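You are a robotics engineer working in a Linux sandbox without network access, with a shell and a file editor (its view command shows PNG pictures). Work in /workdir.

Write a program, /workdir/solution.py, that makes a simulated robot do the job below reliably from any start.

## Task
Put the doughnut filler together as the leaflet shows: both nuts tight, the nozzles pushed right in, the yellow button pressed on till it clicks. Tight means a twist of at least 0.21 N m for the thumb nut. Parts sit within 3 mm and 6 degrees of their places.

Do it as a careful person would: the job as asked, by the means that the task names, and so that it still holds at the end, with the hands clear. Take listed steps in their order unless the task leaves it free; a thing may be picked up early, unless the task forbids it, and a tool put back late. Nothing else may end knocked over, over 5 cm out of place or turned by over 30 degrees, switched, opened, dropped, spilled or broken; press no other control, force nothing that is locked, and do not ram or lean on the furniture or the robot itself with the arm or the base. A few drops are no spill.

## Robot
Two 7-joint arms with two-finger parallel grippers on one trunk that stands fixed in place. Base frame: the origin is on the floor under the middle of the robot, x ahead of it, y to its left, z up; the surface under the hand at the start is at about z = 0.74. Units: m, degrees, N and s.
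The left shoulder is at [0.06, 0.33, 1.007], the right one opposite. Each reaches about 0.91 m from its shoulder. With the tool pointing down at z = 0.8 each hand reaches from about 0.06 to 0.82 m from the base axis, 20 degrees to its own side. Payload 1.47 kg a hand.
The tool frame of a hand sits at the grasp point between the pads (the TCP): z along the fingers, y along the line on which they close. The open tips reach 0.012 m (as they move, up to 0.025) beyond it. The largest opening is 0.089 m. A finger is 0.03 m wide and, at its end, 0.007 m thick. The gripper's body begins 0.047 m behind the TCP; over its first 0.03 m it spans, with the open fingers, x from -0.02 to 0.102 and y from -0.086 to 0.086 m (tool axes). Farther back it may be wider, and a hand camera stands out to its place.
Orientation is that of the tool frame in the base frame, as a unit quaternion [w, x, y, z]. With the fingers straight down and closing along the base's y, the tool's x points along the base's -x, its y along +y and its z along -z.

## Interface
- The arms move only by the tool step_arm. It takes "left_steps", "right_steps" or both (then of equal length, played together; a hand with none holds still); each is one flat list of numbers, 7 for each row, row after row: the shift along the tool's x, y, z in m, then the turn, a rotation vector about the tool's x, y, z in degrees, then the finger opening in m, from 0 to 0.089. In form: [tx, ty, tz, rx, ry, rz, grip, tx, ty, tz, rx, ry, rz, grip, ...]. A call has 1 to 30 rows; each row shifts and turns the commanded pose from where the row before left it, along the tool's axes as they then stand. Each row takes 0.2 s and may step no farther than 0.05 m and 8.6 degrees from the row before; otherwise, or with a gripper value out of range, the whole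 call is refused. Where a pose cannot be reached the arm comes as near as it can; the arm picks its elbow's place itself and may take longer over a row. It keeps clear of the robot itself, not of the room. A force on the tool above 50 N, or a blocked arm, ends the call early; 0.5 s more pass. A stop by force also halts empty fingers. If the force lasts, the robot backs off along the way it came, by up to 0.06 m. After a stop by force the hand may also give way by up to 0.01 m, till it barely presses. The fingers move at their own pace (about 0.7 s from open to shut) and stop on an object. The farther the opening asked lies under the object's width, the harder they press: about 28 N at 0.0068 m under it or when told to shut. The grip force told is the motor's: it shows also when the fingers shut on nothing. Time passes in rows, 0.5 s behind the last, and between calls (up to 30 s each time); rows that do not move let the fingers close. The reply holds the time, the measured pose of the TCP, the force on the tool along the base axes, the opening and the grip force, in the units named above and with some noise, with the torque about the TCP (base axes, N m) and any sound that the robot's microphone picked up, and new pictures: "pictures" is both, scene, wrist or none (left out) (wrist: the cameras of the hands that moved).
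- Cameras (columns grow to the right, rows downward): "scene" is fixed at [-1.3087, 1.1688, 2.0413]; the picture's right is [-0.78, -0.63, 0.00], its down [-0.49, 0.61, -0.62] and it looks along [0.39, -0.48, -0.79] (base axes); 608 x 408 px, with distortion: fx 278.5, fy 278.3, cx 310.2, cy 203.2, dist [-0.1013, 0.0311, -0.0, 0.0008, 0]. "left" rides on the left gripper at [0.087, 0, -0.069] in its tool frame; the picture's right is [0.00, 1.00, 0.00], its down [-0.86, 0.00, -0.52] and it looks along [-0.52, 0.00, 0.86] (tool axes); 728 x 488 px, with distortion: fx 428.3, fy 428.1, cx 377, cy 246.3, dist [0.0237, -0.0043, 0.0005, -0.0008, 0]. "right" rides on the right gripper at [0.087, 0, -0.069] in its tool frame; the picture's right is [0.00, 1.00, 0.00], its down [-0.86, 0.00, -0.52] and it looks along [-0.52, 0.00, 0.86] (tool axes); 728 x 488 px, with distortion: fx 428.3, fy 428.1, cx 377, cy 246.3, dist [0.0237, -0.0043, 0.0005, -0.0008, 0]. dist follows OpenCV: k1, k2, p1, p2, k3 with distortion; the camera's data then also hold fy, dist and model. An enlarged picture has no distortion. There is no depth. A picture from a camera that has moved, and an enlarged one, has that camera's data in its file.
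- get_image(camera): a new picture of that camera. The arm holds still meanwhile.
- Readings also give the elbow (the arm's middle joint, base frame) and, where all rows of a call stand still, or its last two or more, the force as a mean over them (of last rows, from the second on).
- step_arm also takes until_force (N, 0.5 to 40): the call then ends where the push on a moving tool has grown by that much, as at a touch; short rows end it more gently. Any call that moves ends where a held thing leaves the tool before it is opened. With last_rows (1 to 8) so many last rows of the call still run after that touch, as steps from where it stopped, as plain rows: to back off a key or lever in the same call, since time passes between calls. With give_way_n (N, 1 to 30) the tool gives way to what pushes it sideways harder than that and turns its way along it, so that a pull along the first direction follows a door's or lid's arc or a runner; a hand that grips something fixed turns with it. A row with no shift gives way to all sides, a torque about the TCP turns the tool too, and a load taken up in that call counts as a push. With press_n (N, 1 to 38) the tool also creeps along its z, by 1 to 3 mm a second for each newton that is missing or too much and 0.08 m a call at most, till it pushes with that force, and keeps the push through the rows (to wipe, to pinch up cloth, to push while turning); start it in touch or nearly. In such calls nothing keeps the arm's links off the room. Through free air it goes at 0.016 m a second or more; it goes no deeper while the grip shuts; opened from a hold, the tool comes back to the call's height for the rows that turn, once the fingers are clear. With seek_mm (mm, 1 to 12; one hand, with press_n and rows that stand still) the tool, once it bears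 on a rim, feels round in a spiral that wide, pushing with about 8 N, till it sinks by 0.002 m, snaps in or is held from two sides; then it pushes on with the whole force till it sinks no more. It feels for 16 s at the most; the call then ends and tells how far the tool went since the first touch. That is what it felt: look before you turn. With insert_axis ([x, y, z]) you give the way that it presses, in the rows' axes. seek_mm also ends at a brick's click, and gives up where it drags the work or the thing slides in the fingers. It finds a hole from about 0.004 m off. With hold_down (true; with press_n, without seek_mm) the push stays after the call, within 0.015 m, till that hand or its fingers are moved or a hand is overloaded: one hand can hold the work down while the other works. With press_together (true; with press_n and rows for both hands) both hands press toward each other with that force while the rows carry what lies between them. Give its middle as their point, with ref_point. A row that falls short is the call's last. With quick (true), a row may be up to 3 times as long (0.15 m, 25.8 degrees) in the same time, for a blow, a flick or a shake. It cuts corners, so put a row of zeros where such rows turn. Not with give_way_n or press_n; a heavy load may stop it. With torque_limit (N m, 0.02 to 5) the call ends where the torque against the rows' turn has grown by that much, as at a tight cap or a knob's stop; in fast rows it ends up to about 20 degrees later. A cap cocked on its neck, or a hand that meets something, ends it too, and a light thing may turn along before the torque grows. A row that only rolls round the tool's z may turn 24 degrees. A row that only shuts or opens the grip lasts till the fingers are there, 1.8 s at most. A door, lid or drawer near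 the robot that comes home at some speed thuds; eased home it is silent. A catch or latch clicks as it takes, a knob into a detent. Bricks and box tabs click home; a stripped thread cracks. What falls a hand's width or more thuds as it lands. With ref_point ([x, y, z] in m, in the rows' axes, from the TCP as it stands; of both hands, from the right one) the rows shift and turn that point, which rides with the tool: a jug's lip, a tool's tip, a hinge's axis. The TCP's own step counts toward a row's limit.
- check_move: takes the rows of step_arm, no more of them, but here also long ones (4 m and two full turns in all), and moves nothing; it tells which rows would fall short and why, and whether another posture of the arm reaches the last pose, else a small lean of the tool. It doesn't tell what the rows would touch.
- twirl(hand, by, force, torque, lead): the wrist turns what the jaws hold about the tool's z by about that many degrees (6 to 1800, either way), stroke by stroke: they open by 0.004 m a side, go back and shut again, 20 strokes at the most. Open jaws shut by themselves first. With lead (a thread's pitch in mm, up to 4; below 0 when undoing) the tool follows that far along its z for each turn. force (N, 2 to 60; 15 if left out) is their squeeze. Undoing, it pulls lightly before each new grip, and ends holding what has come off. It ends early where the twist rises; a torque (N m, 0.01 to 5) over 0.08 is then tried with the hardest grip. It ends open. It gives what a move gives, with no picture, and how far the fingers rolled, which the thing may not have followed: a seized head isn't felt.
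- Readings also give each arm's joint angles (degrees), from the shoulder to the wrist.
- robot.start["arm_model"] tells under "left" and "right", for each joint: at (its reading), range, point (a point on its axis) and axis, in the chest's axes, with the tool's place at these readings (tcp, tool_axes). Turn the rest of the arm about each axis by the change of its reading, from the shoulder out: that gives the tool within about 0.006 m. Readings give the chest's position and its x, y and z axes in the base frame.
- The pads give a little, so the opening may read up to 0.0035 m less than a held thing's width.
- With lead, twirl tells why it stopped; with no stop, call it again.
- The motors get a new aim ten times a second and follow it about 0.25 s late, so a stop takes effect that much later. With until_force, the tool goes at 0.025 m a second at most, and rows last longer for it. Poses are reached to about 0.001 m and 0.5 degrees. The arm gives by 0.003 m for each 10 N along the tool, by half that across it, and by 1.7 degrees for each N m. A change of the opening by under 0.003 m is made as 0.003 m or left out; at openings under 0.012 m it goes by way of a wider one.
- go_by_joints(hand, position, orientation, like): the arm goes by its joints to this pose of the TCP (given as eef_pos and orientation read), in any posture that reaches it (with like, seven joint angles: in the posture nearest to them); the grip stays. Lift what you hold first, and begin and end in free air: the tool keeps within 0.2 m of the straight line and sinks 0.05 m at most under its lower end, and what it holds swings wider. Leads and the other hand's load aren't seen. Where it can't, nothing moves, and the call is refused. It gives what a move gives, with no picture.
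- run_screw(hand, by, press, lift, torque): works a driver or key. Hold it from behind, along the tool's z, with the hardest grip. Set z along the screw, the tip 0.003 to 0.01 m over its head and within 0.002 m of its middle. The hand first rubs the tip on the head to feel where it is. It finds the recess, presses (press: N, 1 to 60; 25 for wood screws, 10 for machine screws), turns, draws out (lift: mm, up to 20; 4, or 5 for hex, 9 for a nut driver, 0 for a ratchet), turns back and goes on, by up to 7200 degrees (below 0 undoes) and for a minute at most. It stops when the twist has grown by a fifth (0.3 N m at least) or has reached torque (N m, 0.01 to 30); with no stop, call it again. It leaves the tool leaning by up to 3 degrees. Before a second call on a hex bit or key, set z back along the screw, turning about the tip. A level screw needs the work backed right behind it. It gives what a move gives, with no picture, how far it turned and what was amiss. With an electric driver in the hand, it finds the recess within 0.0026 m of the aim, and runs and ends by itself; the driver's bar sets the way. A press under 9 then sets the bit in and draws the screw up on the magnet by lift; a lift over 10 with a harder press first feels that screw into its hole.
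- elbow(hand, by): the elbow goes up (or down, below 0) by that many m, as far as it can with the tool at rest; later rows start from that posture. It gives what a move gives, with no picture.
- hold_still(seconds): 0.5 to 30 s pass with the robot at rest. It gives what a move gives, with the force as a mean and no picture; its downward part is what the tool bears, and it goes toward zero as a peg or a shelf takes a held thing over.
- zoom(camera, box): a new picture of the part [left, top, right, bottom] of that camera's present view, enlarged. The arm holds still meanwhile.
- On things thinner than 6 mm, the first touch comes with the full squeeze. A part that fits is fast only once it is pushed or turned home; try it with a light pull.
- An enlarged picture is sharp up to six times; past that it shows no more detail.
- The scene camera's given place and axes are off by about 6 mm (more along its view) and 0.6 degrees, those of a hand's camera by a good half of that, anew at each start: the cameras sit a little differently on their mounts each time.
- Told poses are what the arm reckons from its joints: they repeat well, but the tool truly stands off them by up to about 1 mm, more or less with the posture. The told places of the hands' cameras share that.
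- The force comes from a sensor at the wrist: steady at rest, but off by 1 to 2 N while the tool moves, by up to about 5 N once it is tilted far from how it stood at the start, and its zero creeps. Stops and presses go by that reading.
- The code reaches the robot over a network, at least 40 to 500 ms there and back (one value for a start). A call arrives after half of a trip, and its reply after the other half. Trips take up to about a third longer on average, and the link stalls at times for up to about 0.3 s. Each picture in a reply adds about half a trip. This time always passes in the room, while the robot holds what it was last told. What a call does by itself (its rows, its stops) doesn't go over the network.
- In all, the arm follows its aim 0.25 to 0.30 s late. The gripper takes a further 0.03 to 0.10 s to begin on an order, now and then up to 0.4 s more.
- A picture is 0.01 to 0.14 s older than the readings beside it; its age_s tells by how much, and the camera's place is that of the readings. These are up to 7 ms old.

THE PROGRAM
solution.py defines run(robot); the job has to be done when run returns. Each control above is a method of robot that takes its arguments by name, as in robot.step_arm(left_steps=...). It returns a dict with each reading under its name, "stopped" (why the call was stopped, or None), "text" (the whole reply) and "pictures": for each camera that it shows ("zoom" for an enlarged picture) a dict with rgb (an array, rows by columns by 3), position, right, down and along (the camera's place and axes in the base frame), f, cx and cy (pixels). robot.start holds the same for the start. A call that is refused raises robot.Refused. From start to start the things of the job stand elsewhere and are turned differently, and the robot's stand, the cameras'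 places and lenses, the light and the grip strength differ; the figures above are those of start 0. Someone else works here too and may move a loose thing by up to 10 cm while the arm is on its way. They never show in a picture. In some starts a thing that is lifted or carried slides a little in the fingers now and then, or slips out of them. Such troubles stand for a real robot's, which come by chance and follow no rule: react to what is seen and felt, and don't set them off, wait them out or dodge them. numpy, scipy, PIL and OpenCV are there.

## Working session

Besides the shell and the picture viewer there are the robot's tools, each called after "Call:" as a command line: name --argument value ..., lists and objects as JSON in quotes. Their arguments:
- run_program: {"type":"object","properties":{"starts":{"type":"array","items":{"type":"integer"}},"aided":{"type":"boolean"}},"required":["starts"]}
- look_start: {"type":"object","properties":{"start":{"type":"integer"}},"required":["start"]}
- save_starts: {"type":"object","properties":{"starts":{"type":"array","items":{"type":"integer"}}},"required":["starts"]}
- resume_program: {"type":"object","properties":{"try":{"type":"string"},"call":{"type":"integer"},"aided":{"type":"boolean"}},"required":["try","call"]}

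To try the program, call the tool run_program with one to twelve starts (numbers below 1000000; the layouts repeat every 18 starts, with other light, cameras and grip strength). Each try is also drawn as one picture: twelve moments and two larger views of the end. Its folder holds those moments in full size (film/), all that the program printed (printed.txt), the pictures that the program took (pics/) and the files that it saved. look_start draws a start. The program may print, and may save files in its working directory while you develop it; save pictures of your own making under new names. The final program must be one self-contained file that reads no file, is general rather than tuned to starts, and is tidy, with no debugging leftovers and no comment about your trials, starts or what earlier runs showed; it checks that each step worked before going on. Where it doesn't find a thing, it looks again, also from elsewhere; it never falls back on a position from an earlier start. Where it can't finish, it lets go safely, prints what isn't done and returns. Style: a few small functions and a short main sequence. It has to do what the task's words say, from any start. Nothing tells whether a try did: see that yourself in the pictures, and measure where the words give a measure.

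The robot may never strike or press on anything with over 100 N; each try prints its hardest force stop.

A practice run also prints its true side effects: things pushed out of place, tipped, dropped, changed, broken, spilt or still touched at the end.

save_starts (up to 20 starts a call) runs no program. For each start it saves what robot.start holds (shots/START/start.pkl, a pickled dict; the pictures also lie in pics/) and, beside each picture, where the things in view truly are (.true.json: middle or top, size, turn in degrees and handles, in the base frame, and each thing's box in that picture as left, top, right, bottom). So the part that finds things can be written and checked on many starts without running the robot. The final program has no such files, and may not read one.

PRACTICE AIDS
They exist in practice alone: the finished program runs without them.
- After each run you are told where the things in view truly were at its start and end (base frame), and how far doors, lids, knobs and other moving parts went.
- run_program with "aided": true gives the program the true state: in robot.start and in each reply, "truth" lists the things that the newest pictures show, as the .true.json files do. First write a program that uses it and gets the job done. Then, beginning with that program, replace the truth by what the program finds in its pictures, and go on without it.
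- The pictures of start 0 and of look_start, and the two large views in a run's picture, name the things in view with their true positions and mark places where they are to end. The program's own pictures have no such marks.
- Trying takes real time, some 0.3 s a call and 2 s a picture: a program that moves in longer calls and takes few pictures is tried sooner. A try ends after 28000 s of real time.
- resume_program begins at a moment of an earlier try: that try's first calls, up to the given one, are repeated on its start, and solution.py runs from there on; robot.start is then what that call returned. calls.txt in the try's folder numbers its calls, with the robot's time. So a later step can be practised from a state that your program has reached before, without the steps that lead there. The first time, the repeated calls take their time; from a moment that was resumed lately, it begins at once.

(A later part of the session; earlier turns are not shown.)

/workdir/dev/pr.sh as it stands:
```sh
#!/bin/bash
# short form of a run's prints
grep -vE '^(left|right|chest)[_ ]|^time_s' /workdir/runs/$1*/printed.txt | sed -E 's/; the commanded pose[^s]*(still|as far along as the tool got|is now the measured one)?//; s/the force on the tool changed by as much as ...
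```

Call:
run_program --starts '[13,0,1,5,9,10,11,14]'

```text
start 13: the program ran to its end; ended at 460 s after 207 calls; force stops 0; side effects: none; picture: runs/016_start13/film.png
truly, at the start (base frame, m): doughnut filler base middle [0.451, -0.006, 0.804], turned -89.0 degrees; drip pan middle [0.289, -0.245, 0.772], turned -91.0 degrees; pump block middle [0.56, 0.329, 0.783], turned -91.0 degrees; green sleeve middle [0.364, -0.376, 0.778], turned -91.0 degrees; gasket middle [0.372, 0.332, 0.771], turned -91.0 degrees; head plate middle [0.464, 0.331, 0.782], turned -91.0 degrees; custard hopper middle [0.519, -0.37, 0.817], turned -91.0 degrees; hopper lid middle [0.522, -0.23, 0.78], turned -91.0 degrees; plunger middle [0.425, -0.328, 0.792], turned -91.0 degrees; filling nozzle middle [0.641, 0.398, 0.779], turned -1.0 degrees; filling nozzle middle [0.639, 0.27, 0.779], turned -1.0 degrees; thumb nut middle [0.367, -0.206, 0.77], turned -91.0 degrees; thumb nut middle [0.366, -0.281, 0.77], turned -91.0 degrees; plunger button middle [0.425, -0.248, 0.776], turned -91.0 degrees; drying board middle [0.415, -0.298, 0.751], turned -91.0 degrees; drying board middle [0.5, 0.33, 0.761], turned -91.0 degrees
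truly, at the end (base frame, m): doughnut filler base middle [0.451, -0.006, 0.804], turned -89.0 degrees; drip pan middle [0.412, -0.006, 0.778], turned 91.0 degrees; pump block middle [0.49, -0.004, 0.821], turned -89.0 degrees; red valve middle [0.49, 0.03, 0.839], turned -164.0 degrees; green sleeve middle [0.492, -0.045, 0.842], turned 120.0 degrees; gasket middle [0.491, -0.006, 0.855], turned -89.0 degrees; head plate middle [0.491, -0.004, 0.868], turned -89.0 degrees; custard hopper middle [0.519, -0.37, 0.817], turned -91.0 degrees; hopper lid middle [0.522, -0.23, 0.78], turned -91.0 degrees; plunger middle [0.425, -0.328, 0.792], turned -91.0 degrees; filling nozzle middle [0.642, 0.398, 0.779], turned -1.0 degrees; filling nozzle middle [0.64, 0.27, 0.779], turned -1.0 degrees; thumb nut middle [0.367, -0.206, 0.77], turned -91.0 degrees; thumb nut middle [0.366, -0.281, 0.77], turned -91.0 degrees; plunger button middle [0.425, -0.248, 0.776], turned -91.0 degrees; checked napkin middle [0.392, 0.583, 0.758], its own corners [[0.468, 0.646, 0.741], [0.397, 0.59, 0.741], [0.441, 0.477, 0.741], [0.281, 0.631, 0.741]], 29% lying open
    180.  ] -9.9
[200 439s]   find nut 1 [53, 54] tilt 0 0.76 0.56 [ 364.68 -281.34  757.29   -0.01    0.     -0.  ] -4.7
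[200 439s]   find nut 1 [53, 54] tilt 0 0.68 0.54 [ 364.93 -281.65  736.55    0.05    0.      0.  ] -10.5
[200 439s]   find nut 1 [53, 54] tilt 90 0.40 0.15 [ 443.87 -335.23  777.5   144.33   90.      0.  ] -4.4
[200 439s]   find nut 1 [53, 54] tilt 90 0.40 0.19 [ 411.77 -247.71  774.06  -28.43   90.      0.  ] -5.6
[200 439s]   find nut 1 [53, 54] tilt 90 0.39 0.25 [ 417.27 -239.49  774.54  -39.83   90.      0.  ] -5.7
[200 439s]   find nut 1 [53, 54] tilt 90 0.38 0.30 [ 412.72 -243.45  775.7   -22.86   90.      0.  ] -6.8
[200 439s]   find nut 1 [53, 54] tilt 90 0.38 0.14 [ 444.36 -334.05  775.74  143.05   90.      0.  ] -4.9
[200 439s]   find nut 1 [53, 54] tilt 90 0.37 0.06 [ 449.43 -325.34  754.32  153.51   90.      0.  ] -10.5
[200 439s]   find nut 1 [53, 54] tilt 180 0.69 0.38 [ 364.16 -279.53  789.71 -179.97   -0.   -180.  ] -5.0
[200 439s]   find nut 1 [53, 54] tilt 180 0.58 0.00 [ 362.37 -277.43  770.    180.      0.    180.  ] -9.9
[205 456s]   find nut 1 [55, 56] tilt 0 0.50 0.00 [499.86 -31.41 762.     0.     0.     0.  ] -14.6
[205 456s]   find nut 1 [55, 56] tilt 0 0.47 0.00 [499.86 -26.41 740.     0.     0.     0.  ] -13.6
[205 456s]   find nut 1 [55, 56] tilt 90 0.64 0.70 [ 399.45  -50.12  749.86 -178.65   90.      0.  ] -12.9
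[205 456s]   find nut 1 [55, 56] tilt 90 0.59 0.68 [ 399.42  -51.12  750.61 -178.48   90.      0.  ] -13.7
[205 456s]   find nut 1 [55, 56] tilt 90 0.56 0.36 [354.1  -46.55 751.13   1.05  90.     0.  ] -11.9
[205 456s]   find nut 1 [55, 56] tilt 90 0.56 0.61 [ 408.16  -50.93  769.35 -178.81   90.      0.  ] -12.2
[205 456s]   find nut 1 [55, 56] tilt 90 0.55 0.32 [ 410.03  -56.21  774.62 -176.58   90.      0.  ] -9.7
[205 456s]   find nut 1 [55, 56] tilt 90 0.52 0.38 [363.76 -48.57 772.98  -3.18  90.     0.  ] -9.2
[205 456s]   find nut 1 [55, 56] tilt 180 0.48 0.37 [394.64 -58.43 791.21 179.99  -0.   180.  ] -9.6
[205 456s]   find nut 1 [55, 56] tilt 180 0.43 0.00 [494.86 -21.41 770.   180.     0.   180.  ] -13.3
Traceback (most recent call last):
  File "solution.py", line 1155, in run
    install(bench,step)
    ~~~~~~~^^^^^^^^^^^^
  File "solution.py", line 1053, in install
    find(bench, part)
    ~~~~^^^^^^^^^^^^^
  File "solution.py", line 810, in find
    raise Setback(f"the {part.name} was not found")
<run_path>.Setback: the nut 1 was not found
[205 456s] SETBACK the nut 1 was not found

start 0: the program ran to its end; ended at 473 s after 199 calls; force stops 0; side effects: none; picture: runs/016_start0/film.png
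truly, at the start (base frame, m): doughnut filler base middle [0.385, -0.032, 0.804], turned -142.0 degrees; drip pan middle [0.275, -0.278, 0.772], turned -94.0 degrees; pump block middle [0.5, 0.26, 0.783], turned -92.0 degrees; green sleeve middle [0.343, -0.414, 0.778], turned -94.0 degrees; gasket middle [0.312, 0.265, 0.771], turned -92.0 degrees; head plate middle [0.404, 0.263, 0.782], turned -92.0 degrees; custard hopper middle [0.499, -0.414, 0.817], turned -94.0 degrees; hopper lid middle [0.509, -0.275, 0.78], turned -94.0 degrees; plunger middle [0.407, -0.368, 0.792], turned -94.0 degrees; filling nozzle middle [0.582, 0.327, 0.779], turned -2.0 degrees; filling nozzle middle [0.579, 0.199, 0.779], turned -2.0 degrees; thumb nut middle [0.355, -0.244, 0.77], turned -94.0 degrees; thumb nut middle [0.35, -0.319, 0.77], turned -94.0 degrees; plunger button middle [0.41, -0.288, 0.776], turned -94.0 degrees; drying board middle [0.399, -0.337, 0.751], turned -94.0 degrees; drying board middle [0.44, 0.262, 0.761], turned -92.0 degrees
truly, at the end (base frame, m): doughnut filler base middle [0.385, -0.032, 0.804], turned -142.0 degrees; drip pan middle [0.361, -0.001, 0.781], turned 39.0 degrees; pump block middle [0.409, -0.064, 0.821], turned -142.0 degrees; red valve middle [0.436, -0.042, 0.839], turned 67.0 degrees; green sleeve middle [0.378, -0.088, 0.842], turned 67.0 degrees; gasket middle [0.41, -0.064, 0.843], turned -142.0 degrees; head plate middle [0.41, -0.064, 0.857], turned -142.0 degrees; custard hopper middle [0.499, -0.414, 0.817], turned -94.0 degrees; hopper lid middle [0.509, -0.275, 0.78], turned -94.0 degrees; plunger middle [0.407, -0.368, 0.792], turned -94.0 degrees; filling nozzle middle [0.579, 0.199, 0.779], turned -2.0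 degrees; thumb nut middle [0.355, -0.244, 0.77], turned -94.0 degrees; thumb nut middle [0.35, -0.319, 0.77], turned -94.0 degrees; plunger button middle [0.41, -0.288, 0.776], turned -94.0 degrees; checked napkin middle [0.342, 0.533, 0.758], its own corners [[0.418, 0.596, 0.741], [0.347, 0.54, 0.741], [0.391, 0.427, 0.741], [0.231, 0.581, 0.741]], 29% lying open; drying board middle [0.44, 0.262, 0.761], turned -92.0 degrees
0.  ] -9.9
[192 449s]   find nut 1 [53, 54] tilt 0 0.78 0.66 [ 350.69 -319.11  756.03   -0.     -0.      0.  ] -6.0
[192 449s]   find nut 1 [53, 54] tilt 0 0.74 0.69 [ 350.93 -317.91  741.24    0.01    0.      0.  ] -9.1
[192 449s]   find nut 1 [53, 54] tilt 90 0.42 0.26 [ 428.   -375.72  775.66  144.14   90.      0.  ] -3.1
[192 449s]   find nut 1 [53, 54] tilt 90 0.41 0.28 [ 427.78 -376.05  775.98  144.76   90.      0.  ] -3.1
[192 449s]   find nut 1 [53, 54] tilt 90 0.40 0.30 [ 406.92 -277.54  754.93  -25.25   90.      0.  ] -10.8
[192 449s]   find nut 1 [53, 54] tilt 90 0.40 0.35 [ 399.76 -287.13  776.15  -12.44   90.      0.  ] -7.0
[192 449s]   find nut 1 [53, 54] tilt 90 0.39 0.36 [ 399.13 -288.97  776.59   -3.77   90.      0.  ] -7.3
[192 449s]   find nut 1 [53, 54] tilt 90 0.39 0.23 [ 399.86 -285.75  774.38  -43.36   90.      0.  ] -5.5
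[192 449s]   find nut 1 [53, 54] tilt 180 0.71 0.41 [ 351.06 -318.79  799.03 -179.99   -0.   -180.  ] -1.1
[192 449s]   find nut 1 [53, 54] tilt 180 0.54 0.00 [ 351.71 -317.03  770.    180.      0.    180.  ] -9.9
[197 467s]   find nut 1 [55, 56] tilt 0 0.57 0.21 [ 398.46 -108.27  762.04   -0.03    0.      0.  ] -11.3
[197 467s]   find nut 1 [55, 56] tilt 0 0.54 0.46 [367.72 -78.8  739.96   0.03  -0.     0.  ] -13.7
[197 467s]   find nut 1 [55, 56] tilt 90 0.61 0.70 [395.41  39.09 755.94 127.74  90.     0.  ] -13.0
[197 467s]   find nut 1 [55, 56] tilt 90 0.57 0.40 [364.36  72.68 755.38 -51.47  90.     0.  ] -11.6
[197 467s]   find nut 1 [55, 56] tilt 90 0.56 0.61 [319.71 -19.41 752.25 127.81  90.     0.  ] -13.4
[197 467s]   find nut 1 [55, 56] tilt 90 0.56 0.00 [ 336.28  -27.04  753.99 -135.98   90.      0.  ] -13.7
[197 467s]   find nut 1 [55, 56] tilt 90 0.56 0.35 [ 342.11  -32.    777.4  -134.9    90.      0.  ] -9.1
[197 467s]   find nut 1 [55, 56] tilt 90 0.55 0.30 [ 344.59  -35.25  780.43 -146.12   90.      0.  ] -9.5
[197 467s]   find nut 1 [55, 56] tilt 180 0.58 0.00 [ 373.33  -82.1   792.37 -180.     -0.    180.  ] -14.9
[197 467s]   find nut 1 [55, 56] tilt 180 0.45 0.32 [364.24 -73.83 770.01 179.99   0.   180.  ] -14.0
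Traceback (most recent call last):
  File "solution.py", line 1155, in run
    install(bench,step)
    ~~~~~~~^^^^^^^^^^^^
  File "solution.py", line 1053, in install
    find(bench, part)
    ~~~~^^^^^^^^^^^^^
  File "solution.py", line 810, in find
    raise Setback(f"the {part.name} was not found")
<run_path>.Setback: the nut 1 was not found
[197 467s] SETBACK the nut 1 was not found

start 1: the program ran to its end; ended at 493 s after 211 calls; force stops 0; side effects: none; picture: runs/016_start1/film.png
truly, at the start (base frame, m): doughnut filler base middle [0.376, -0.289, 0.804], turned 179.0 degrees; drip pan middle [0.328, -0.502, 0.772], turned -102.0 degrees; pump block middle [0.497, -0.01, 0.783], turned -85.0 degrees; red valve middle [0.303, -0.63, 0.775], turned -102.0 degrees; green sleeve middle [0.377, -0.645, 0.778], turned -102.0 degrees; gasket middle [0.31, -0.026, 0.771], turned -85.0 degrees; head plate middle [0.401, -0.018, 0.782], turned -85.0 degrees; custard hopper middle [0.53, -0.668, 0.817], turned -102.0 degrees; hopper lid middle [0.56, -0.531, 0.78], turned -102.0 degrees; plunger middle [0.446, -0.609, 0.792], turned -102.0 degrees; filling nozzle middle [0.571, 0.066, 0.779], turned 5.0 degrees; filling nozzle middle [0.582, -0.062, 0.779], turned 5.0 degrees; thumb nut middle [0.412, -0.479, 0.77], turned -102.0 degrees; thumb nut middle [0.397, -0.552, 0.77], turned -102.0 degrees; plunger button middle [0.461, -0.53, 0.776], turned -102.0 degrees; drying board middle [0.437, -0.015, 0.761], turned -85.0 degrees
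truly, at the end (base frame, m): doughnut filler base middle [0.376, -0.289, 0.804], turned 179.0 degrees; drip pan middle [0.378, -0.249, 0.781], turned 180.0 degrees; pump block middle [0.376, -0.33, 0.821], turned 180.0 degrees; red valve middle [0.41, -0.33, 0.839], turned 30.0 degrees; green sleeve middle [0.336, -0.33, 0.842], turned 30.0 degrees; gasket middle [0.375, -0.33, 0.843], turned 180.0 degrees; head plate middle [0.375, -0.329, 0.857], turned 180.0 degrees; hopper lid middle [0.56, -0.531, 0.78], turned -102.0 degrees; filling nozzle middle [0.582, -0.062, 0.779], turned 5.0 degrees; thumb nut middle [0.412, -0.479, 0.77], turned -102.0 degrees; thumb nut middle [0.397, -0.552, 0.77], turned -102.0 degrees; plunger button middle [0.461, -0.53, 0.776], turned -102.0 degrees; drying board middle [0.437, -0.015, 0.761], turned -85.0 degrees; checked napkin middle [0.392, 0.283, 0.758], its own corners [[0.469, 0.346, 0.741], [0.398, 0.29, 0.741], [0.441, 0.177, 0.741], [0.282, 0.331, 0.741]], 29% lying open; drying board middle [0.442, -0.578, 0.751], turned -102.0 degrees
 1 [53, 54] tilt 0 0.82 0.63 [ 397.08 -552.82  756.18   -0.      0.      0.  ] -5.8
[204 469s]   find nut 1 [53, 54] tilt 0 0.69 0.68 [ 397.13 -551.84  742.15    0.02    0.      0.  ] -9.1
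[204 469s]   find nut 1 [53, 54] tilt 90 0.39 0.16 [ 448.61 -530.19  776.39  -40.42   90.      0.  ] -6.4
[204 469s]   find nut 1 [53, 54] tilt 90 0.39 0.15 [ 463.73 -622.48  775.8   121.36   90.      0.  ] -3.9
[204 469s]   find nut 1 [53, 54] tilt 90 0.38 0.30 [ 567.45 -562.25  753.9   -80.75   90.      0.  ] -10.7
[204 469s]   find nut 1 [53, 54] tilt 90 0.38 0.16 [ 460.87 -625.49  775.25  129.51   90.      0.  ] -5.0
[204 469s]   find nut 1 [53, 54] tilt 90 0.38 0.28 [ 451.77 -525.53  775.53  -26.48   90.      0.  ] -5.7
[204 469s]   find nut 1 [53, 54] tilt 90 0.38 0.24 [ 451.06 -528.88  753.89  -35.03   90.      0.  ] -10.7
[204 469s]   find nut 1 [53, 54] tilt 180 0.69 0.43 [ 396.43 -551.43  792.06 -180.      0.   -180.  ] -4.9
[204 469s]   find nut 1 [53, 54] tilt 180 0.51 0.00 [ 396.24 -550.12  770.    180.      0.    180.  ] -9.9
[209 488s]   find nut 1 [55, 56] tilt 0 0.61 0.21 [ 343.89 -357.26  762.04    0.09   -0.      0.  ] -12.3
[209 488s]   find nut 1 [55, 56] tilt 0 0.56 0.31 [ 322.94 -311.03  740.01   -0.34   -0.      0.  ] -13.2
[209 488s]   find nut 1 [55, 56] tilt 90 0.63 0.00 [ 345.6  -249.24  754.2   179.85   90.      0.  ] -13.7
[209 488s]   find nut 1 [55, 56] tilt 90 0.60 0.41 [ 342.41 -249.15  781.78  178.14   90.      0.  ] -8.3
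[209 488s]   find nut 1 [55, 56] tilt 90 0.59 0.67 [ 335.08 -240.38  753.79   89.72   90.      0.  ] -13.4
[209 488s]   find nut 1 [55, 56] tilt 90 0.54 0.61 [ 337.82 -320.94  753.79  109.84   90.      0.  ] -13.4
[209 488s]   find nut 1 [55, 56] tilt 90 0.53 0.24 [ 336.2  -205.77  751.45  -91.44   90.      0.  ] -13.5
[209 488s]   find nut 1 [55, 56] tilt 90 0.52 0.33 [ 432.47 -324.86  776.45   91.46   90.      0.  ] -15.9
[209 488s]   find nut 1 [55, 56] tilt 180 0.54 0.00 [ 335.59 -320.72  792.43 -180.      0.    180.  ] -13.8
[209 488s]   find nut 1 [55, 56] tilt 180 0.52 0.00 [ 335.63 -309.13  770.    180.      0.    180.  ] -13.3
Traceback (most recent call last):
  File "solution.py", line 1155, in run
    install(bench,step)
    ~~~~~~~^^^^^^^^^^^^
  File "solution.py", line 1053, in install
    find(bench, part)
    ~~~~^^^^^^^^^^^^^
  File "solution.py", line 810, in find
    raise Setback(f"the {part.name} was not found")
<run_path>.Setback: the nut 1 was not found
[209 488s] SETBACK the nut 1 was not found

start 5: the program ran to its end; ended at 115 s after 40 calls; force stops 0; side effects: pump base is still touched; picture: runs/016_start5/film.png
truly, at the start (base frame, m): doughnut filler base middle [0.695, 0.076, 0.804], turned -104.0 degrees; drip pan middle [0.553, -0.184, 0.772], turned -91.0 degrees; pump block middle [0.748, 0.362, 0.783], turned -93.0 degrees; red valve middle [0.554, -0.314, 0.775], turned -91.0 degrees; green sleeve middle [0.629, -0.315, 0.778], turned -91.0 degrees; gasket middle [0.561, 0.372, 0.771], turned -93.0 degrees; head plate middle [0.653, 0.367, 0.782], turned -93.0 degrees; custard hopper middle [0.784, -0.307, 0.817], turned -91.0 degrees; hopper lid middle [0.786, -0.167, 0.78], turned -91.0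 degrees; plunger middle [0.69, -0.266, 0.792], turned -91.0 degrees; filling nozzle middle [0.832, 0.428, 0.779], turned -3.0 degrees; filling nozzle middle [0.825, 0.3, 0.779], turned -3.0 degrees; thumb nut middle [0.631, -0.145, 0.77], turned -91.0 degrees; thumb nut middle [0.63, -0.22, 0.77], turned -91.0 degrees; plunger button middle [0.689, -0.186, 0.776], turned -91.0 degrees; drying board middle [0.68, -0.236, 0.751], turned -91.0 degrees
truly, at the end (base frame, m): doughnut filler base middle [0.621, 0.085, 0.804], turned -104.0 degrees; pump block middle [0.748, 0.362, 0.783], turned -93.0 degrees; green sleeve middle [0.629, -0.315, 0.778], turned -91.0 degrees; gasket middle [0.561, 0.372, 0.771], turned -93.0 degrees; head plate middle [0.653, 0.367, 0.782], turned -93.0 degrees; custard hopper middle [0.784, -0.307, 0.817], turned -91.0 degrees; hopper lid middle [0.786, -0.167, 0.78], turned -91.0 degrees; drying board middle [0.688, 0.365, 0.761], turned -93.0 degrees; drying board middle [0.68, -0.236, 0.751], turned -91.0 degrees
[31 70s] left [ 3.45  1.84  3.07 -0.18 -0.2   0.06]
[31 70s] right [ 2.28  1.71  4.2  -0.15  0.08 -0.23]
[31 70s] base [ 695.38   75.4   740.   -103.97    0.     -0.  ]
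[31 70s] == survey 04:52:24 cpu 19
[31 70s] pull 150.0 room 154.84381472161957
[34 105s] pick base left view 14 q 0.57 moved [ 0.87 -0.02  0.   -0.3  -0.   -0.  ]
[37 109s]   gripped 58.7 28.0 force [ 3.6 -1.4  2.1] off [ 0.27  1.41 -1.29 -0.05  0.08  0.31]
Traceback (most recent call last):
  File "solution.py", line 1151, in run
    bring_base_near(bench)
    ~~~~~~~~~~~~~~~^^^^^^^
  File "solution.py", line 1088, in bring_base_near
    arm.go(shifted(T, front * distance), 8)
    ~~~~~~^^^^^^^^^^^^^^^^^^^^^^^^^^^^^^^^^
  File "solution.py", line 605, in go
    raise Setback(f"the {self.hand} hand did not arrive ({stopped or 'out of reach'})")
<run_path>.Setback: the left hand did not arrive (stopped in row 14 (left hand): the held thing left the tool; the commanded pose is now the measured one)
[38 113s] SETBACK the left hand did not arrive (stopped in row 14 (left hand): the held thing left the tool; the commanded pose is now the measured one)

start 9: the program ran to its end; ended at 304 s after 126 calls; force stops 0; side effects: none; picture: runs/016_start9/film.png
truly, at the start (base frame, m): doughnut filler base middle [0.536, 0.288, 0.804], turned -155.0 degrees; drip pan middle [0.45, 0.006, 0.772], turned -91.0 degrees; pump block middle [0.634, 0.569, 0.783], turned -91.0 degrees; red valve middle [0.451, -0.124, 0.775], turned -91.0 degrees; green sleeve middle [0.526, -0.126, 0.778], turned -91.0 degrees; gasket middle [0.446, 0.573, 0.771], turned -91.0 degrees; head plate middle [0.538, 0.571, 0.782], turned -91.0 degrees; custard hopper middle [0.681, -0.118, 0.817], turned -91.0 degrees; hopper lid middle [0.683, 0.021, 0.78], turned -91.0 degrees; plunger middle [0.587, -0.077, 0.792], turned -91.0 degrees; filling nozzle middle [0.715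, 0.637, 0.779], turned -1.0 degrees; filling nozzle middle [0.713, 0.509, 0.779], turned -1.0 degrees; thumb nut middle [0.529, 0.044, 0.77], turned -91.0 degrees; thumb nut middle [0.528, -0.031, 0.77], turned -91.0 degrees; plunger button middle [0.586, 0.003, 0.776], turned -91.0 degrees; drying board middle [0.577, -0.047, 0.751], turned -91.0 degrees
truly, at the end (base frame, m): doughnut filler base middle [0.536, 0.288, 0.804], turned -155.0 degrees; drip pan middle [0.52, 0.325, 0.778], turned 25.0 degrees; pump block middle [0.553, 0.252, 0.821], turned -155.0 degrees; red valve middle [0.584, 0.266, 0.839], turned 51.0 degrees; green sleeve middle [0.517, 0.235, 0.842], turned 44.0 degrees; gasket middle [0.545, 0.267, 0.843], turned 117.0 degrees; head plate middle [0.538, 0.571, 0.782], turned -91.0 degrees; custard hopper middle [0.681, -0.118, 0.817], turned -91.0 degrees; hopper lid middle [0.683, 0.021, 0.78], turned -91.0 degrees; plunger middle [0.587, -0.077, 0.792], turned -91.0 degrees; plunger button middle [0.586, 0.003, 0.776], turned -91.0 degrees; drying board middle [0.574, 0.57, 0.761], turned -91.0 degrees; drying board middle [0.577, -0.047, 0.751], turned -91.0 degrees
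 0.28 -0.48  3.   -0.   -0.79  0.27]
[91 231s]   lowered False short -0.3 off [ 0.06  0.22  0.27  0.01 -0.14 -0.21]
[94 235s]   placed view 28 q 0.62 machine [-0.29 -0.13 -0.   -0.07] part [ 0.23 -0.02  0.14  0.    0.7   0.04]
[94 235s] == sleeve 04:59:05 cpu 23
[98 243s] pick sleeve left view 29 q 0.72 moved [ 0.41  0.5  -0.    0.   -0.   -0.  ]
[101 250s]   gripped 24.400000000000002 27.1 force [ 0.3 -0.1 -0.4] off [-0.26 -0.15  0.19  0.14 -0.02 -0.16]
[102 251s]   held view 30 q 0.42 side [ 0.   -0.23  0.    0.06  0.   -0.  ] seen [ 0.26 -0.03  0.08 -0.   -0.47 -0.04]
[103 253s]   lifted 24.400000000000002 force [ 0.5 -0.2 -0.7]
[106 262s]   aloft view 31 q 0.68 moved [ 0.3  -0.08  0.    0.1  -0.   -0.  ]
[108 266s]   machine view 32 q 0.65 moved [ 0.05 -0.18 -0.35  0.04 -0.   -0.  ]
[108 266s]   host q 0.83 moved [-0.06 -0.2  -0.35 -0.08 -0.   -0.  ]
[108 266s]   hold view 32 q 0.39 0.53 slid [-0.4   0.28  0.29  0.    0.2  -0.02]
[110 271s]   lowered False short 0.1 off [-0.04 -0.51 -0.08  0.04 -0.03  0.06]
[113 275s]   placed view 33 q 0.73 machine [-0.01 -0.05 -0.    0.11] part [-0.24 -0.17 -0.13  0.    0.4   0.19]
[113 275s] == gasket 05:00:59 cpu 24
[117 284s] pick gasket left view 34 q 0.87 moved [-0.08 -0.29  0.   -0.05  0.   -0.  ]
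[120 290s]   gripped 52.0 26.8 force [ 0.5 -0.2 -0.6] off [-0.26 -0.32 -0.19 -0.14  0.08  0.08]
[121 291s]   held view 35 q 0.74 side [ 0.    0.19 -0.   -0.02  0.   -0.  ] seen [ 0.16 -0.   -0.15  0.    0.06 -0.  ]
[122 293s]   lifted 52.0 force [ 0.7 -0.3 -1.2]
Traceback (most recent call last):
  File "solution.py", line 1155, in run
    install(bench,step)
    ~~~~~~~^^^^^^^^^^^^
  File "solution.py", line 1056, in install
    home, axis = line_up(bench, arm, step, way), seat_of(bench, step)[:3, 2]
                 ~~~~~~~^^^^^^^^^^^^^^^^^^^^^^^
  File "solution.py", line 955, in line_up
    bench.swing_over(arm, min(turns, key=lambda T: posture(arm.side, T)[1]))
    ~~~~~~~~~~~~~~~~^^^^^^^^^^^^^^^^^^^^^^^^^^^^^^^^^^^^^^^^^^^^^^^^^^^^^^^^
  File "solution.py", line 699, in swing_over
    arm.swing(high)
    ~~~~~~~~~^^^^^^
  File "solution.py", line 618, in swing
    raise Setback(f"the {self.hand} arm was stopped: {self.reply['stopped']}")
<run_path>.Setback: the left arm was stopped: stopped (left hand): the held thing left the tool; the commanded pose is now the measured one
[124 300s] SETBACK the left arm was stopped: stopped (left hand): the held thing left the tool; the commanded pose is now the measured one

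start 10: the program ran to its end; ended at 112 s after 41 calls; force stops 0; side effects: pump base is still touched; picture: runs/016_start10/film.png
truly, at the start (base frame, m): doughnut filler base middle [0.636, -0.009, 0.804], turned -79.0 degrees; drip pan middle [0.553, -0.294, 0.772], turned -77.0 degrees; pump block middle [0.724, 0.277, 0.783], turned -91.0 degrees; red valve middle [0.584, -0.42, 0.775], turned -77.0 degrees; green sleeve middle [0.657, -0.404, 0.778], turned -77.0 degrees; gasket middle [0.536, 0.279, 0.771], turned -91.0 degrees; head plate middle [0.628, 0.278, 0.782], turned -91.0 degrees; custard hopper middle [0.747, -0.452, 0.813], turned 91.0 degrees; hopper lid middle [0.776, -0.224, 0.78], turned -77.0 degrees; plunger middle [0.705, -0.342, 0.792], turned -77.0 degrees; filling nozzle middle [0.805, 0.345, 0.779], turned -1.0 degrees; filling nozzle middle [0.803, 0.217, 0.779], turned -1.0 degrees; thumb nut middle [0.62, -0.238, 0.77], turned -77.0 degrees; thumb nut middle [0.637, -0.311, 0.77], turned -77.0 degrees; plunger button middle [0.686, -0.265, 0.776], turned -77.0 degrees; drying board middle [0.689, -0.315, 0.751], turned -77.0 degrees
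truly, at the end (base frame, m): doughnut filler base middle [0.584, -0.02, 0.804], turned -79.0 degrees; pump block middle [0.724, 0.277, 0.783], turned -91.0 degrees; gasket middle [0.536, 0.279, 0.771], turned -91.0 degrees; head plate middle [0.628, 0.278, 0.782], turned -91.0 degrees; custard hopper middle [0.747, -0.452, 0.813], turned 91.0 degrees; hopper lid middle [0.776, -0.224, 0.78], turned -77.0 degrees; filling nozzle middle [0.805, 0.345, 0.779], turned -1.0 degrees; filling nozzle middle [0.803, 0.217, 0.779], turned -1.0 degrees; drying board middle [0.664, 0.278, 0.761], turned -91.0 degrees; drying board middle [0.689, -0.315, 0.751], turned -77.0 degrees
[31 70s] left [-1.54 -1.16 -1.97  0.34  0.33  0.32]
[31 70s] right [ 0.58  0.12 -1.58 -0.28  0.01 -0.05]
[31 70s] base [636.22  -9.4  740.   -78.54  -0.    -0.  ]
[31 70s] == survey 04:51:51 cpu 20
[31 70s] pull 60.0 room 92.65116999915378
[35 102s] pick base right view 14 q 0.60 moved [-0.61  0.03 -0.   -0.01 -0.    0.  ]
[38 107s]   gripped 56.0 28.0 force [-1.4 -0.4 -0.4] off [0.63 0.2  0.41 0.   0.09 0.07]
Traceback (most recent call last):
  File "solution.py", line 1151, in run
    bring_base_near(bench)
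    ~~~~~~~~~~~~~~~^^^^^^^
  File "solution.py", line 1088, in bring_base_near
    arm.go(shifted(T, front * distance), 8)
    ~~~~~~^^^^^^^^^^^^^^^^^^^^^^^^^^^^^^^^^
  File "solution.py", line 605, in go
    raise Setback(f"the {self.hand} hand did not arrive ({stopped or 'out of reach'})")
<run_path>.Setback: the right hand did not arrive (out of reach)
[39 109s] SETBACK the right hand did not arrive (out of reach)

start 11: the program ran to its end; ended at 118 s after 46 calls; force stops 0; side effects: none; picture: runs/016_start11/film.png
truly, at the start (base frame, m): doughnut filler base middle [0.399, 0.001, 0.804], turned 3.0 degrees; drip pan middle [0.323, -0.238, 0.772], turned -97.0 degrees; pump block middle [0.537, 0.262, 0.783], turned -84.0 degrees; green sleeve middle [0.384, -0.376, 0.778], turned -97.0 degrees; gasket middle [0.35, 0.241, 0.771], turned -84.0 degrees; head plate middle [0.442, 0.251, 0.782], turned -84.0 degrees; custard hopper middle [0.539, -0.386, 0.817], turned -97.0 degrees; hopper lid middle [0.557, -0.247, 0.78], turned -97.0 degrees; plunger middle [0.45, -0.334, 0.792], turned -97.0 degrees; filling nozzle middle [0.609, 0.34, 0.779], turned 6.0 degrees; filling nozzle middle [0.623, 0.213, 0.779], turned 6.0 degrees; thumb nut middle [0.405, -0.208, 0.77], turned -97.0 degrees; thumb nut middle [0.396, -0.282, 0.77], turned -97.0 degrees; plunger button middle [0.458, -0.255, 0.776], turned -97.0 degrees; drying board middle [0.444, -0.303, 0.751], turned -97.0 degrees; drying board middle [0.478, 0.255, 0.761], turned -84.0 degrees
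truly, at the end (base frame, m): doughnut filler base middle [0.399, 0.001, 0.804], turned 3.0 degrees; drip pan middle [0.403, -0.041, 0.784], turned -177.0 degrees; green sleeve middle [0.384, -0.376, 0.778], turned -97.0 degrees; gasket middle [0.35, 0.241, 0.771], turned -84.0 degrees; custard hopper middle [0.539, -0.386, 0.817], turned -97.0 degrees; hopper lid middle [0.557, -0.247, 0.78], turned -97.0 degrees; plunger middle [0.45, -0.334, 0.792], turned -97.0 degrees; thumb nut middle [0.405, -0.208, 0.77], turned -97.0 degrees; thumb nut middle [0.396, -0.282, 0.77], turned -97.0 degrees; plunger button middle [0.458, -0.255, 0.776], turned -97.0 degrees; drying board middle [0.444, -0.303, 0.751], turned -97.0 degrees; drying board middle [0.478, 0.255, 0.761], turned -84.0 degrees
truly, parts that move: cream mailer left front ear turns from 90 (shut) to 0 (open) degrees: -0 at the start, -0 to -0 on the way, -0 at the end
[31 69s] left [ 0.4   0.45 -2.62 -0.04 -0.19 -0.02]
[31 69s] right [-0.49  0.95  2.81 -0.4  -0.08  0.18]
[31 69s] base [400.28   0.89 740.     3.15  -0.     0.  ]
[31 69s] == survey 04:51:56 cpu 20
[31 69s] pull 0.0 room 74.6526739618921
[31 69s] == pan 04:51:58 cpu 21
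[34 97s] pick pan left view 14 q 0.64 moved [ 0.7   0.7  -0.    0.26 -0.   -0.  ]
[37 102s]   gripped 55.9 27.3 force [ 0.  -0.2 -0.1] off [-0.35  0.28 -0.69 -0.18  0.08  0.09]
[38 103s]   held view 15 q 0.58 side [ 0.   -0.24  0.   -1.    0.   -0.  ] seen [-0.38  0.46  1.86  0.15 -0.19 -0.21]
[39 104s]   lifted 55.9 force [ 0.2 -0.2 -1.4]
[42 112s]   aloft view 16 q 0.75 moved [ 0.66  0.25 -0.    0.13  0.    0.  ]
Traceback (most recent call last):
  File "solution.py", line 1155, in run
    install(bench,step)
    ~~~~~~~^^^^^^^^^^^^
  File "solution.py", line 1056, in install
    home, axis = line_up(bench, arm, step, way), seat_of(bench, step)[:3, 2]
                 ~~~~~~~^^^^^^^^^^^^^^^^^^^^^^^
  File "solution.py", line 963, in line_up
    bench.travel(arm, over())
    ~~~~~~~~~~~~^^^^^^^^^^^^^
  File "solution.py", line 703, in travel
    arm.go(T)
    ~~~~~~^^^
  File "solution.py", line 605, in go
    raise Setback(f"the {self.hand} hand did not arrive ({stopped or 'out of reach'})")
<run_path>.Setback: the left hand did not arrive (stopped in row 5 (left hand): the held thing left the tool; the commanded pose is now the measured one)
[44 117s] SETBACK the left hand did not arrive (stopped in row 5 (left hand): the held thing left the tool; the commanded pose is now the measured one)

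start 14: the program ran to its end; ended at 90 s after 33 calls; force stops 0; side effects: none; picture: runs/016_start14/film.png
truly, at the start (base frame, m): doughnut filler base middle [0.545, 0.025, 0.804], turned -29.0 degrees; drip pan middle [0.41, -0.213, 0.772], turned -89.0 degrees; pump block middle [0.624, 0.312, 0.783], turned -93.0 degrees; red valve middle [0.416, -0.343, 0.775], turned -89.0 degrees; green sleeve middle [0.491, -0.341, 0.778], turned -89.0 degrees; gasket middle [0.436, 0.321, 0.771], turned -93.0 degrees; head plate middle [0.528, 0.317, 0.782], turned -93.0 degrees; custard hopper middle [0.657, -0.461, 0.781], turned 177.0 degrees; hopper lid middle [0.642, -0.188, 0.78], turned -89.0 degrees; plunger middle [0.55, -0.29, 0.792], turned -89.0 degrees; filling nozzle middle [0.707, 0.378, 0.779], turned -3.0 degrees; filling nozzle middle [0.701, 0.25, 0.779], turned -3.0 degrees; thumb nut middle [0.487, -0.171, 0.77], turned -89.0 degrees; thumb nut middle [0.489, -0.246, 0.77], turned -89.0 degrees; plunger button middle [0.546, -0.21, 0.776], turned -89.0 degrees; drying board middle [0.539, -0.26, 0.751], turned -89.0 degrees
truly, at the end (base frame, m): doughnut filler base middle [0.545, 0.025, 0.804], turned -29.0 degrees; drip pan middle [0.41, -0.213, 0.772], turned -89.0 degrees; pump block middle [0.624, 0.312, 0.783], turned -93.0 degrees; gasket middle [0.436, 0.321, 0.771], turned -93.0 degrees; head plate middle [0.528, 0.317, 0.782], turned -93.0 degrees; custard hopper middle [0.657, -0.461, 0.781], turned 177.0 degrees; hopper lid middle [0.642, -0.188, 0.78], turned -89.0 degrees; filling nozzle middle [0.707, 0.378, 0.779], turned -3.0 degrees; filling nozzle middle [0.701, 0.25, 0.779], turned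 -3.0 degrees; drying board middle [0.564, 0.315, 0.761], turned -93.0 degrees; leaflet middle [0.901, 0.285, 0.873], turned -86.0 degrees; checked napkin middle [0.492, 0.583, 0.758], its own corners [[0.568, 0.646, 0.741], [0.497, 0.59, 0.741], [0.541, 0.477, 0.741], [0.381, 0.631, 0.741]], 29% lying open
Traceback (most recent call last):
  File "solution.py", line 1147, in run
    survey(bench)
    ~~~~~~^^^^^^^
  File "solution.py", line 729, in survey
    read_survey(bench, views)
    ~~~~~~~~~~~^^^^^^^^^^^^^^
  File "solution.py", line 750, in read_survey
    calibrate([body], views[arm])
    ~~~~~~~~~^^^^^^^^^^^^^^^^^^^^
  File "solution.py", line 453, in calibrate
    raise Setback("a hand camera could not be calibrated")
<run_path>.Setback: a hand camera could not be calibrated
[31 80s] SETBACK a hand camera could not be calibrated
```

```bash
cd /workdir; tail -60 dev/mem.log | awk 'NR%4==0'; pkill -f 'mem.log' ; dev/pr.sh 016_start13 | grep -v "  find" | head -120
```

```text
04:55:23 1086 0.42 23 15 4 3 225 15 4 3 228 15 4 3 202 15 4 3 227
04:56:43 1087 0.11 23 15 4 3 225 15 4 3 228 15 4 3 202 15 4 3 227
04:58:04 1084 0.03 23 15 4 3 225 15 4 3 228 15 4 3 202 15 4 3 228
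04:59:24 1094 0.03 23 15 4 3 225 15 4 3 228 15 4 3 202 15 4 3 228
05:00:44 1090 0.01 23 15 4 3 225 15 4 3 228 15 4 3 202 15 4 3 228
05:02:04 1097 0.00 23 15 4 3 225 15 4 3 228 15 4 3 202 15 4 3 228
05:03:24 922 0.00 23 15 4 3 225 15 4 3 228 15 4 3 228
05:04:44 931 0.09 23 15 4 3 225 15 4 3 228 15 4 3 228
05:06:04 930 0.17 23 15 4 3 225 15 4 3 228 15 4 3 228
05:07:24 924 0.22 23 15 4 3 225 15 4 3 228 15 4 3 228
05:08:44 716 0.27 23 15 4 3 225 15 4 3 228
05:10:04 350 0.22 23 15
05:11:24 325 0.06 23
05:12:44 273 0.01 23
05:14:04 276 0.00 23
[31 70s] left [ -4.84   2.51 -10.2    0.19  -0.02   0.33]
[31 70s] right [-1.95  3.86 -2.15 -0.02 -0.1   0.22]
[31 70s] base [449.86  -6.76 740.   -88.94   0.    -0.  ]
[31 70s] == survey 04:52:07 cpu 20
[31 70s] pull 0.0 room 107.45845281121498
[31 70s] == pan 04:52:08 cpu 20
[34 96s] pick pan left view 14 q 0.71 moved [-1.12  0.78 -0.   -0.02 -0.    0.  ]
[37 101s]   gripped 56.0 24.0 force [ 0.  -0.4  0. ] off [-0.14 -0.21 -0.49 -0.11  0.   -0.16]
[38 102s]   held view 15 q 0.80 side [ 0.   -0.3   0.   -0.17  0.    0.  ] seen [-0.42  0.27  0.99  0.15 -0.34 -0.12]
[39 103s]   lifted 56.0 force [ 0.4 -0.4 -0.8]
[42 108s]   aloft view 16 q 0.64 moved [-0.41  0.31 -0.   -0.02 -0.    0.  ]
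[45 113s]   machine view 17 q 0.62 moved [-0.6   0.23 -0.73 -0.02 -0.    0.  ]
[45 113s]   host q 0.62 moved [-0.6   0.23 -0.73 -0.01 -0.    0.  ]
[45 113s]   hold view 17 q 0.42 0.79 slid [-1.45 -0.18  1.07  0.04  0.16  0.14]
[47 118s]   wobbled False short -0.1 force [-1.  -1.9  2.1] [0.13, 0.01, 0.07] off [-0.23  0.96  0.14 -0.11  0.23  0.22]
[50 121s]   placed view 18 q 0.74 machine [-0.08  0.28  0.    0.08] part [-0.52 -0.63 -2.35 -0.07 -0.17  0.59]
[50 121s] == block 04:54:03 cpu 21
[54 127s] pick block left view 19 q 0.73 moved [-0.1   0.96  0.    0.09 -0.    0.  ]
[57 132s]   gripped 56.0 27.5 force [-0.9  0.3  0.1] off [ 0.32 -0.11 -0.69  0.08 -0.    0.16]
[58 133s]   held view 20 q 0.81 side [-0.    0.09 -0.   -0.19  0.   -0.  ] seen [ 0.42 -0.06 -0.56  0.18 -0.05  0.  ]
[59 134s]   lifted 56.0 force [ 0.3  0.2 -5.4]
[62 142s]   aloft view 21 q 0.49 moved [-0.41  0.52  0.    0.44  0.    0.  ]
[65 151s]   machine view 22 q 0.48 moved [-0.71  0.64  1.14 -0.15 -0.   -0.  ]
[65 151s]   host q 0.70 moved [-0.56  0.61  1.14 -0.14 -0.   -0.  ]
[65 151s]   hold view 22 q 0.42 0.77 slid [ 0.23  0.26  0.3   0.02 -0.24  0.1 ]
[67 159s]   wobbled False short 11.4 force [-0.1 -0.2 -5.3] [-0.09, -0.03, -0.01] off [  0.5    0.56 -11.39  -0.15  -0.16   0.18]
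[68 162s]   wobbled False short -0.8 force [ 0.8 -1.8 -3.1] [-0.22, -0.09, -0.01] off [ 0.35  0.37  0.81 -0.23 -0.24  0.1 ]
[71 166s]   placed view 23 q 0.86 machine [ 0.8  -0.67 -0.   -0.02] part [-0.9   0.21 -0.16 -0.   -0.22 -0.07]
[71 166s] == valve 04:56:06 cpu 22
[76 180s] pick valve right view 24 q 0.83 moved [-0.13 -0.01  0.   -0.    0.    0.  ]
[79 185s]   gripped 12.0 19.4 force [-0.5 -0.2  0.1] off [-0.1   0.09  0.22 -0.04 -0.06  0.1 ]
[80 186s]   held view 25 q 0.42 side [-0.    0.04 -0.   -0.   -0.   -0.  ] seen [-0.08 -0.01 -0.46  0.    0.57 -0.05]
[81 187s]   lifted 12.0 force [ 0.  -0.2 -0.2]
[84 193s]   aloft view 26 q 0.67 moved [ 0.74 -0.09 -0.    0.   -0.    0.  ]
[86 196s]   machine view 27 q 0.70 moved [ 0.55 -0.04 -1.03  0.06 -0.    0.  ]
[86 196s]   host q 0.76 moved [ 0.45 -0.06 -1.03  0.06 -0.    0.  ]
[86 196s]   hold view 27 q 0.35 0.39 slid [-0.77 -0.07  0.91 -0.    0.48  0.08]
[88 200s]   lowered False short 0.2 off [-0.68 -0.25 -0.23  0.09  0.06 -0.1 ]
[91 203s]   placed view 28 q 0.64 machine [0.17 0.04 0.   0.01] part [ 0.08  0.17  1.49 -0.   -0.21 -0.01]
[91 203s] == sleeve 04:57:51 cpu 24
[95 213s] pick sleeve right view 29 q 0.72 moved [ 0.34 -0.2  -0.   -0.   -0.   -0.  ]
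[98 217s]   gripped 24.400000000000002 22.1 force [-0.5  0.   0.4] off [0.03 0.73 0.59 0.06 0.11 0.23]
[99 218s]   held view 30 q 0.50 side [ 0.    0.64  0.    0.02 -0.    0.  ] seen [-0.19  0.03  0.36 -0.   -0.29 -0.01]
[100 219s]   lifted 24.400000000000002 force [-0.6  0.1 -0.1]
[103 226s]   aloft view 31 q 0.65 moved [-0.4  -0.34  0.   -0.04  0.   -0.  ]
[105 229s]   machine view 32 q 0.60 moved [-0.26 -0.08 -0.21 -0.08  0.    0.  ]
[105 229s]   host q 0.72 moved [-0.1  -0.11 -0.21 -0.05  0.    0.  ]
[105 229s]   hold view 32 q 0.35 0.46 slid [-0.88  0.09  0.56 -0.    1.85  0.11]
[107 233s]   lowered False short 0.6 off [ 0.37 -0.33 -0.63 -0.23  0.08  0.22]
[110 236s]   placed view 33 q 0.71 machine [ 0.26 -0.21  0.   -0.01] part [-0.22 -0.07  0.17 -0.   -0.01  0.3 ]
[110 236s] == gasket 04:59:26 cpu 25
[115 248s] pick gasket left view 34 q 0.75 moved [-0.97  0.68  0.    0.08  0.   -0.  ]
[118 252s]   gripped 52.0 22.0 force [-0.8  0.1  1.4] off [-0.14  0.07  0.11  0.07 -0.    0.  ]
[119 253s]   held view 35 q 0.77 side [ 0.    0.15 -0.   -0.01  0.   -0.  ] seen [ 0.03 -0.01 -0.5   0.01  0.2  -0.02]
[120 255s]   lifted 52.0 force [-0.2  0.1 -0.5]
[123 261s]   aloft view 36 q 0.56 moved [-0.59 -0.34  0.    0.05 -0.    0.  ]
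[126 266s]   machine view 37 q 0.60 moved [-0.43 -0.08  0.6   0.04  0.    0.  ]
[126 266s]   host q 0.62 moved [-0.65  0.24  0.6   0.08  0.    0.  ]
[126 266s]   hold view 37 q 0.51 0.70 slid [-0.22 -0.2   0.46  0.03 -0.04  0.11]
[128 272s]   wobbled True short 12.4 force [-0.3 -0.1  0.7] [0.01, -0.04, -0.02] off [ -0.01  -0.53 -12.38   0.1    0.52   0.34]
[129 274s]   wobbled True short 12.7 force [-0.1 -0.1  0.2] [0.02, 0.01, -0.01] off [  0.    -1.23 -12.68   0.01   0.2    0.02]
[130 276s]   wobbled True short 12.2 force [-0.1  0.2 -0.5] [-0.02, -0.03, 0.0] off [  0.    -1.13 -12.18   0.01   0.2    0.02]
[131 279s]   wobbled True short 8.0 force [-0.2  0.   0.3] [0.06, -0.05, -0.01] off [ 0.1  -1.34 -7.98  0.01  0.12  0.1 ]
[132 281s]   wobbled True short 8.0 force [-0.3  0.2  0. ] [-0.02, -0.06, -0.01] off [ 0.1  -1.24 -7.98  0.01  0.04  0.02]
[133 283s]   wobbled True short 8.0 force [0. 0. 0.] [0.01, -0.02, -0.01] off [ 0.1  -1.34 -7.98  0.01  0.04  0.02]
[134 284s]   wobbled True short 8.0 force [0.1 0.1 0.2] [-0.01, -0.02, 0.0] off [ 0.1  -1.34 -7.98  0.01  0.12  0.1 ]
[135 286s]   wobbled True short 8.0 force [ 0.1 -0.3  0. ] [0.04, -0.03, 0.0] off [ 0.1  -1.24 -7.98  0.01  0.04  0.02]
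[136 288s]   again short 8.0
[139 291s]   placed view 38 q 0.76 machine [ 0.17 -0.02 -0.    0.13] part [ 0.35  1.12 11.77 -0.04  0.22 -1.33]
[139 291s] == plate 05:03:02 cpu 26
[143 299s] pick plate left view 39 q 0.64 moved [-0.04  0.89  0.    0.1  -0.    0.  ]
[146 303s]   gripped 56.0 27.8 force [-0.8  0.6 -0.1] off [-0.26  0.15  0.01  0.26  0.   -0.  ]
[147 304s]   held view 40 q 0.75 side [-0.    0.54 -0.    0.12 -0.   -0.  ] seen [ 0.59  0.   -0.59  0.07  0.02 -0.05]
[148 305s]   lifted 56.0 force [ 0.1  0.3 -2.2]
[151 310s]   aloft view 41 q 0.36 moved [ 0.09 -0.24  0.   -0.24  0.    0.  ]
[154 314s]   machine view 42 q 0.40 moved [ 0.22 -0.14 -0.2  -0.25  0.    0.  ]
[154 314s]   host q 0.58 moved [ 0.11  0.03 -0.2  -0.25  0.    0.  ]
[154 314s]   hold view 42 q 0.58 0.72 slid [-0.32 -0.2   0.14 -0.   -0.15 -0.04]
[156 321s]   wobbled True short 11.5 force [-0.1  0.1 -2. ] [0.01, -0.02, 0.01] off [ -0.31   0.41 -11.53  -0.02  -0.     0.  ]
[157 323s]   wobbled True short 11.5 force [-0.2 -0.2 -2.4] [0.03, -0.05, 0.0] off [  0.08   0.51 -11.53  -0.1   -0.     0.  ]
[158 325s]   wobbled True short 11.5 force [ 0.  -0.1 -2.3] [0.01, -0.01, 0.0] off [  0.18   0.82 -11.53  -0.02   0.     0.16]
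[159 327s]   wobbled True short 11.4 force [-0.2 -0.1 -2.1] [0.02, -0.05, 0.0] off [  0.58   0.92 -11.43  -0.02  -0.     0.  ]
[160 329s]   wobbled True short 11.3 force [-0.5  0.  -1.8] [0.02, -0.09, -0.01] off [  0.67   1.22 -11.33  -0.19   0.     0.16]
[161 331s]   wobbled True short 11.3 force [-1.   0.5 -0.8] [0.08, -0.04, 0.06] off [  0.47   1.32 -11.33  -0.02  -0.     0.  ]
[162 332s]   wobbled True short 11.3 force [-0.2  0.4 -1.7] [-0.05, -0.06, -0.01] off [  0.87   1.33 -11.33  -0.1    0.     0.16]
[163 334s]   wobbled True short 11.4 force [-0.4  0.2 -1.7] [-0.02, -0.07, -0.01] off [  0.77   1.22 -11.43  -0.02  -0.     0.  ]
[164 336s]   again short 11.3
[167 339s]   placed view 43 q 0.68 machine [ 0.42 -0.02 -0.    0.03] part [-1.1   1.13 12.51 -0.09 -0.11 -0.88]
[167 339s] == nut 1 05:06:17 cpu 28
[171 345s] pick nut 1 left view 44 q 0.22 moved [-0.18  0.56  0.    0.   -0.    0.  ]
Traceback (most recent call last):
  File "solution.py", line 1155, in run
    install(bench,step)
    ~~~~~~~^^^^^^^^^^^^
  File "solution.py", line 1053, in install
  File "solution.py", line 810, in find
    raise Setback(f"the {part.name} was not found")
<run_path>.Setback: the nut 1 was not found
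[205 456s] SETBACK the nut 1 was not found
```

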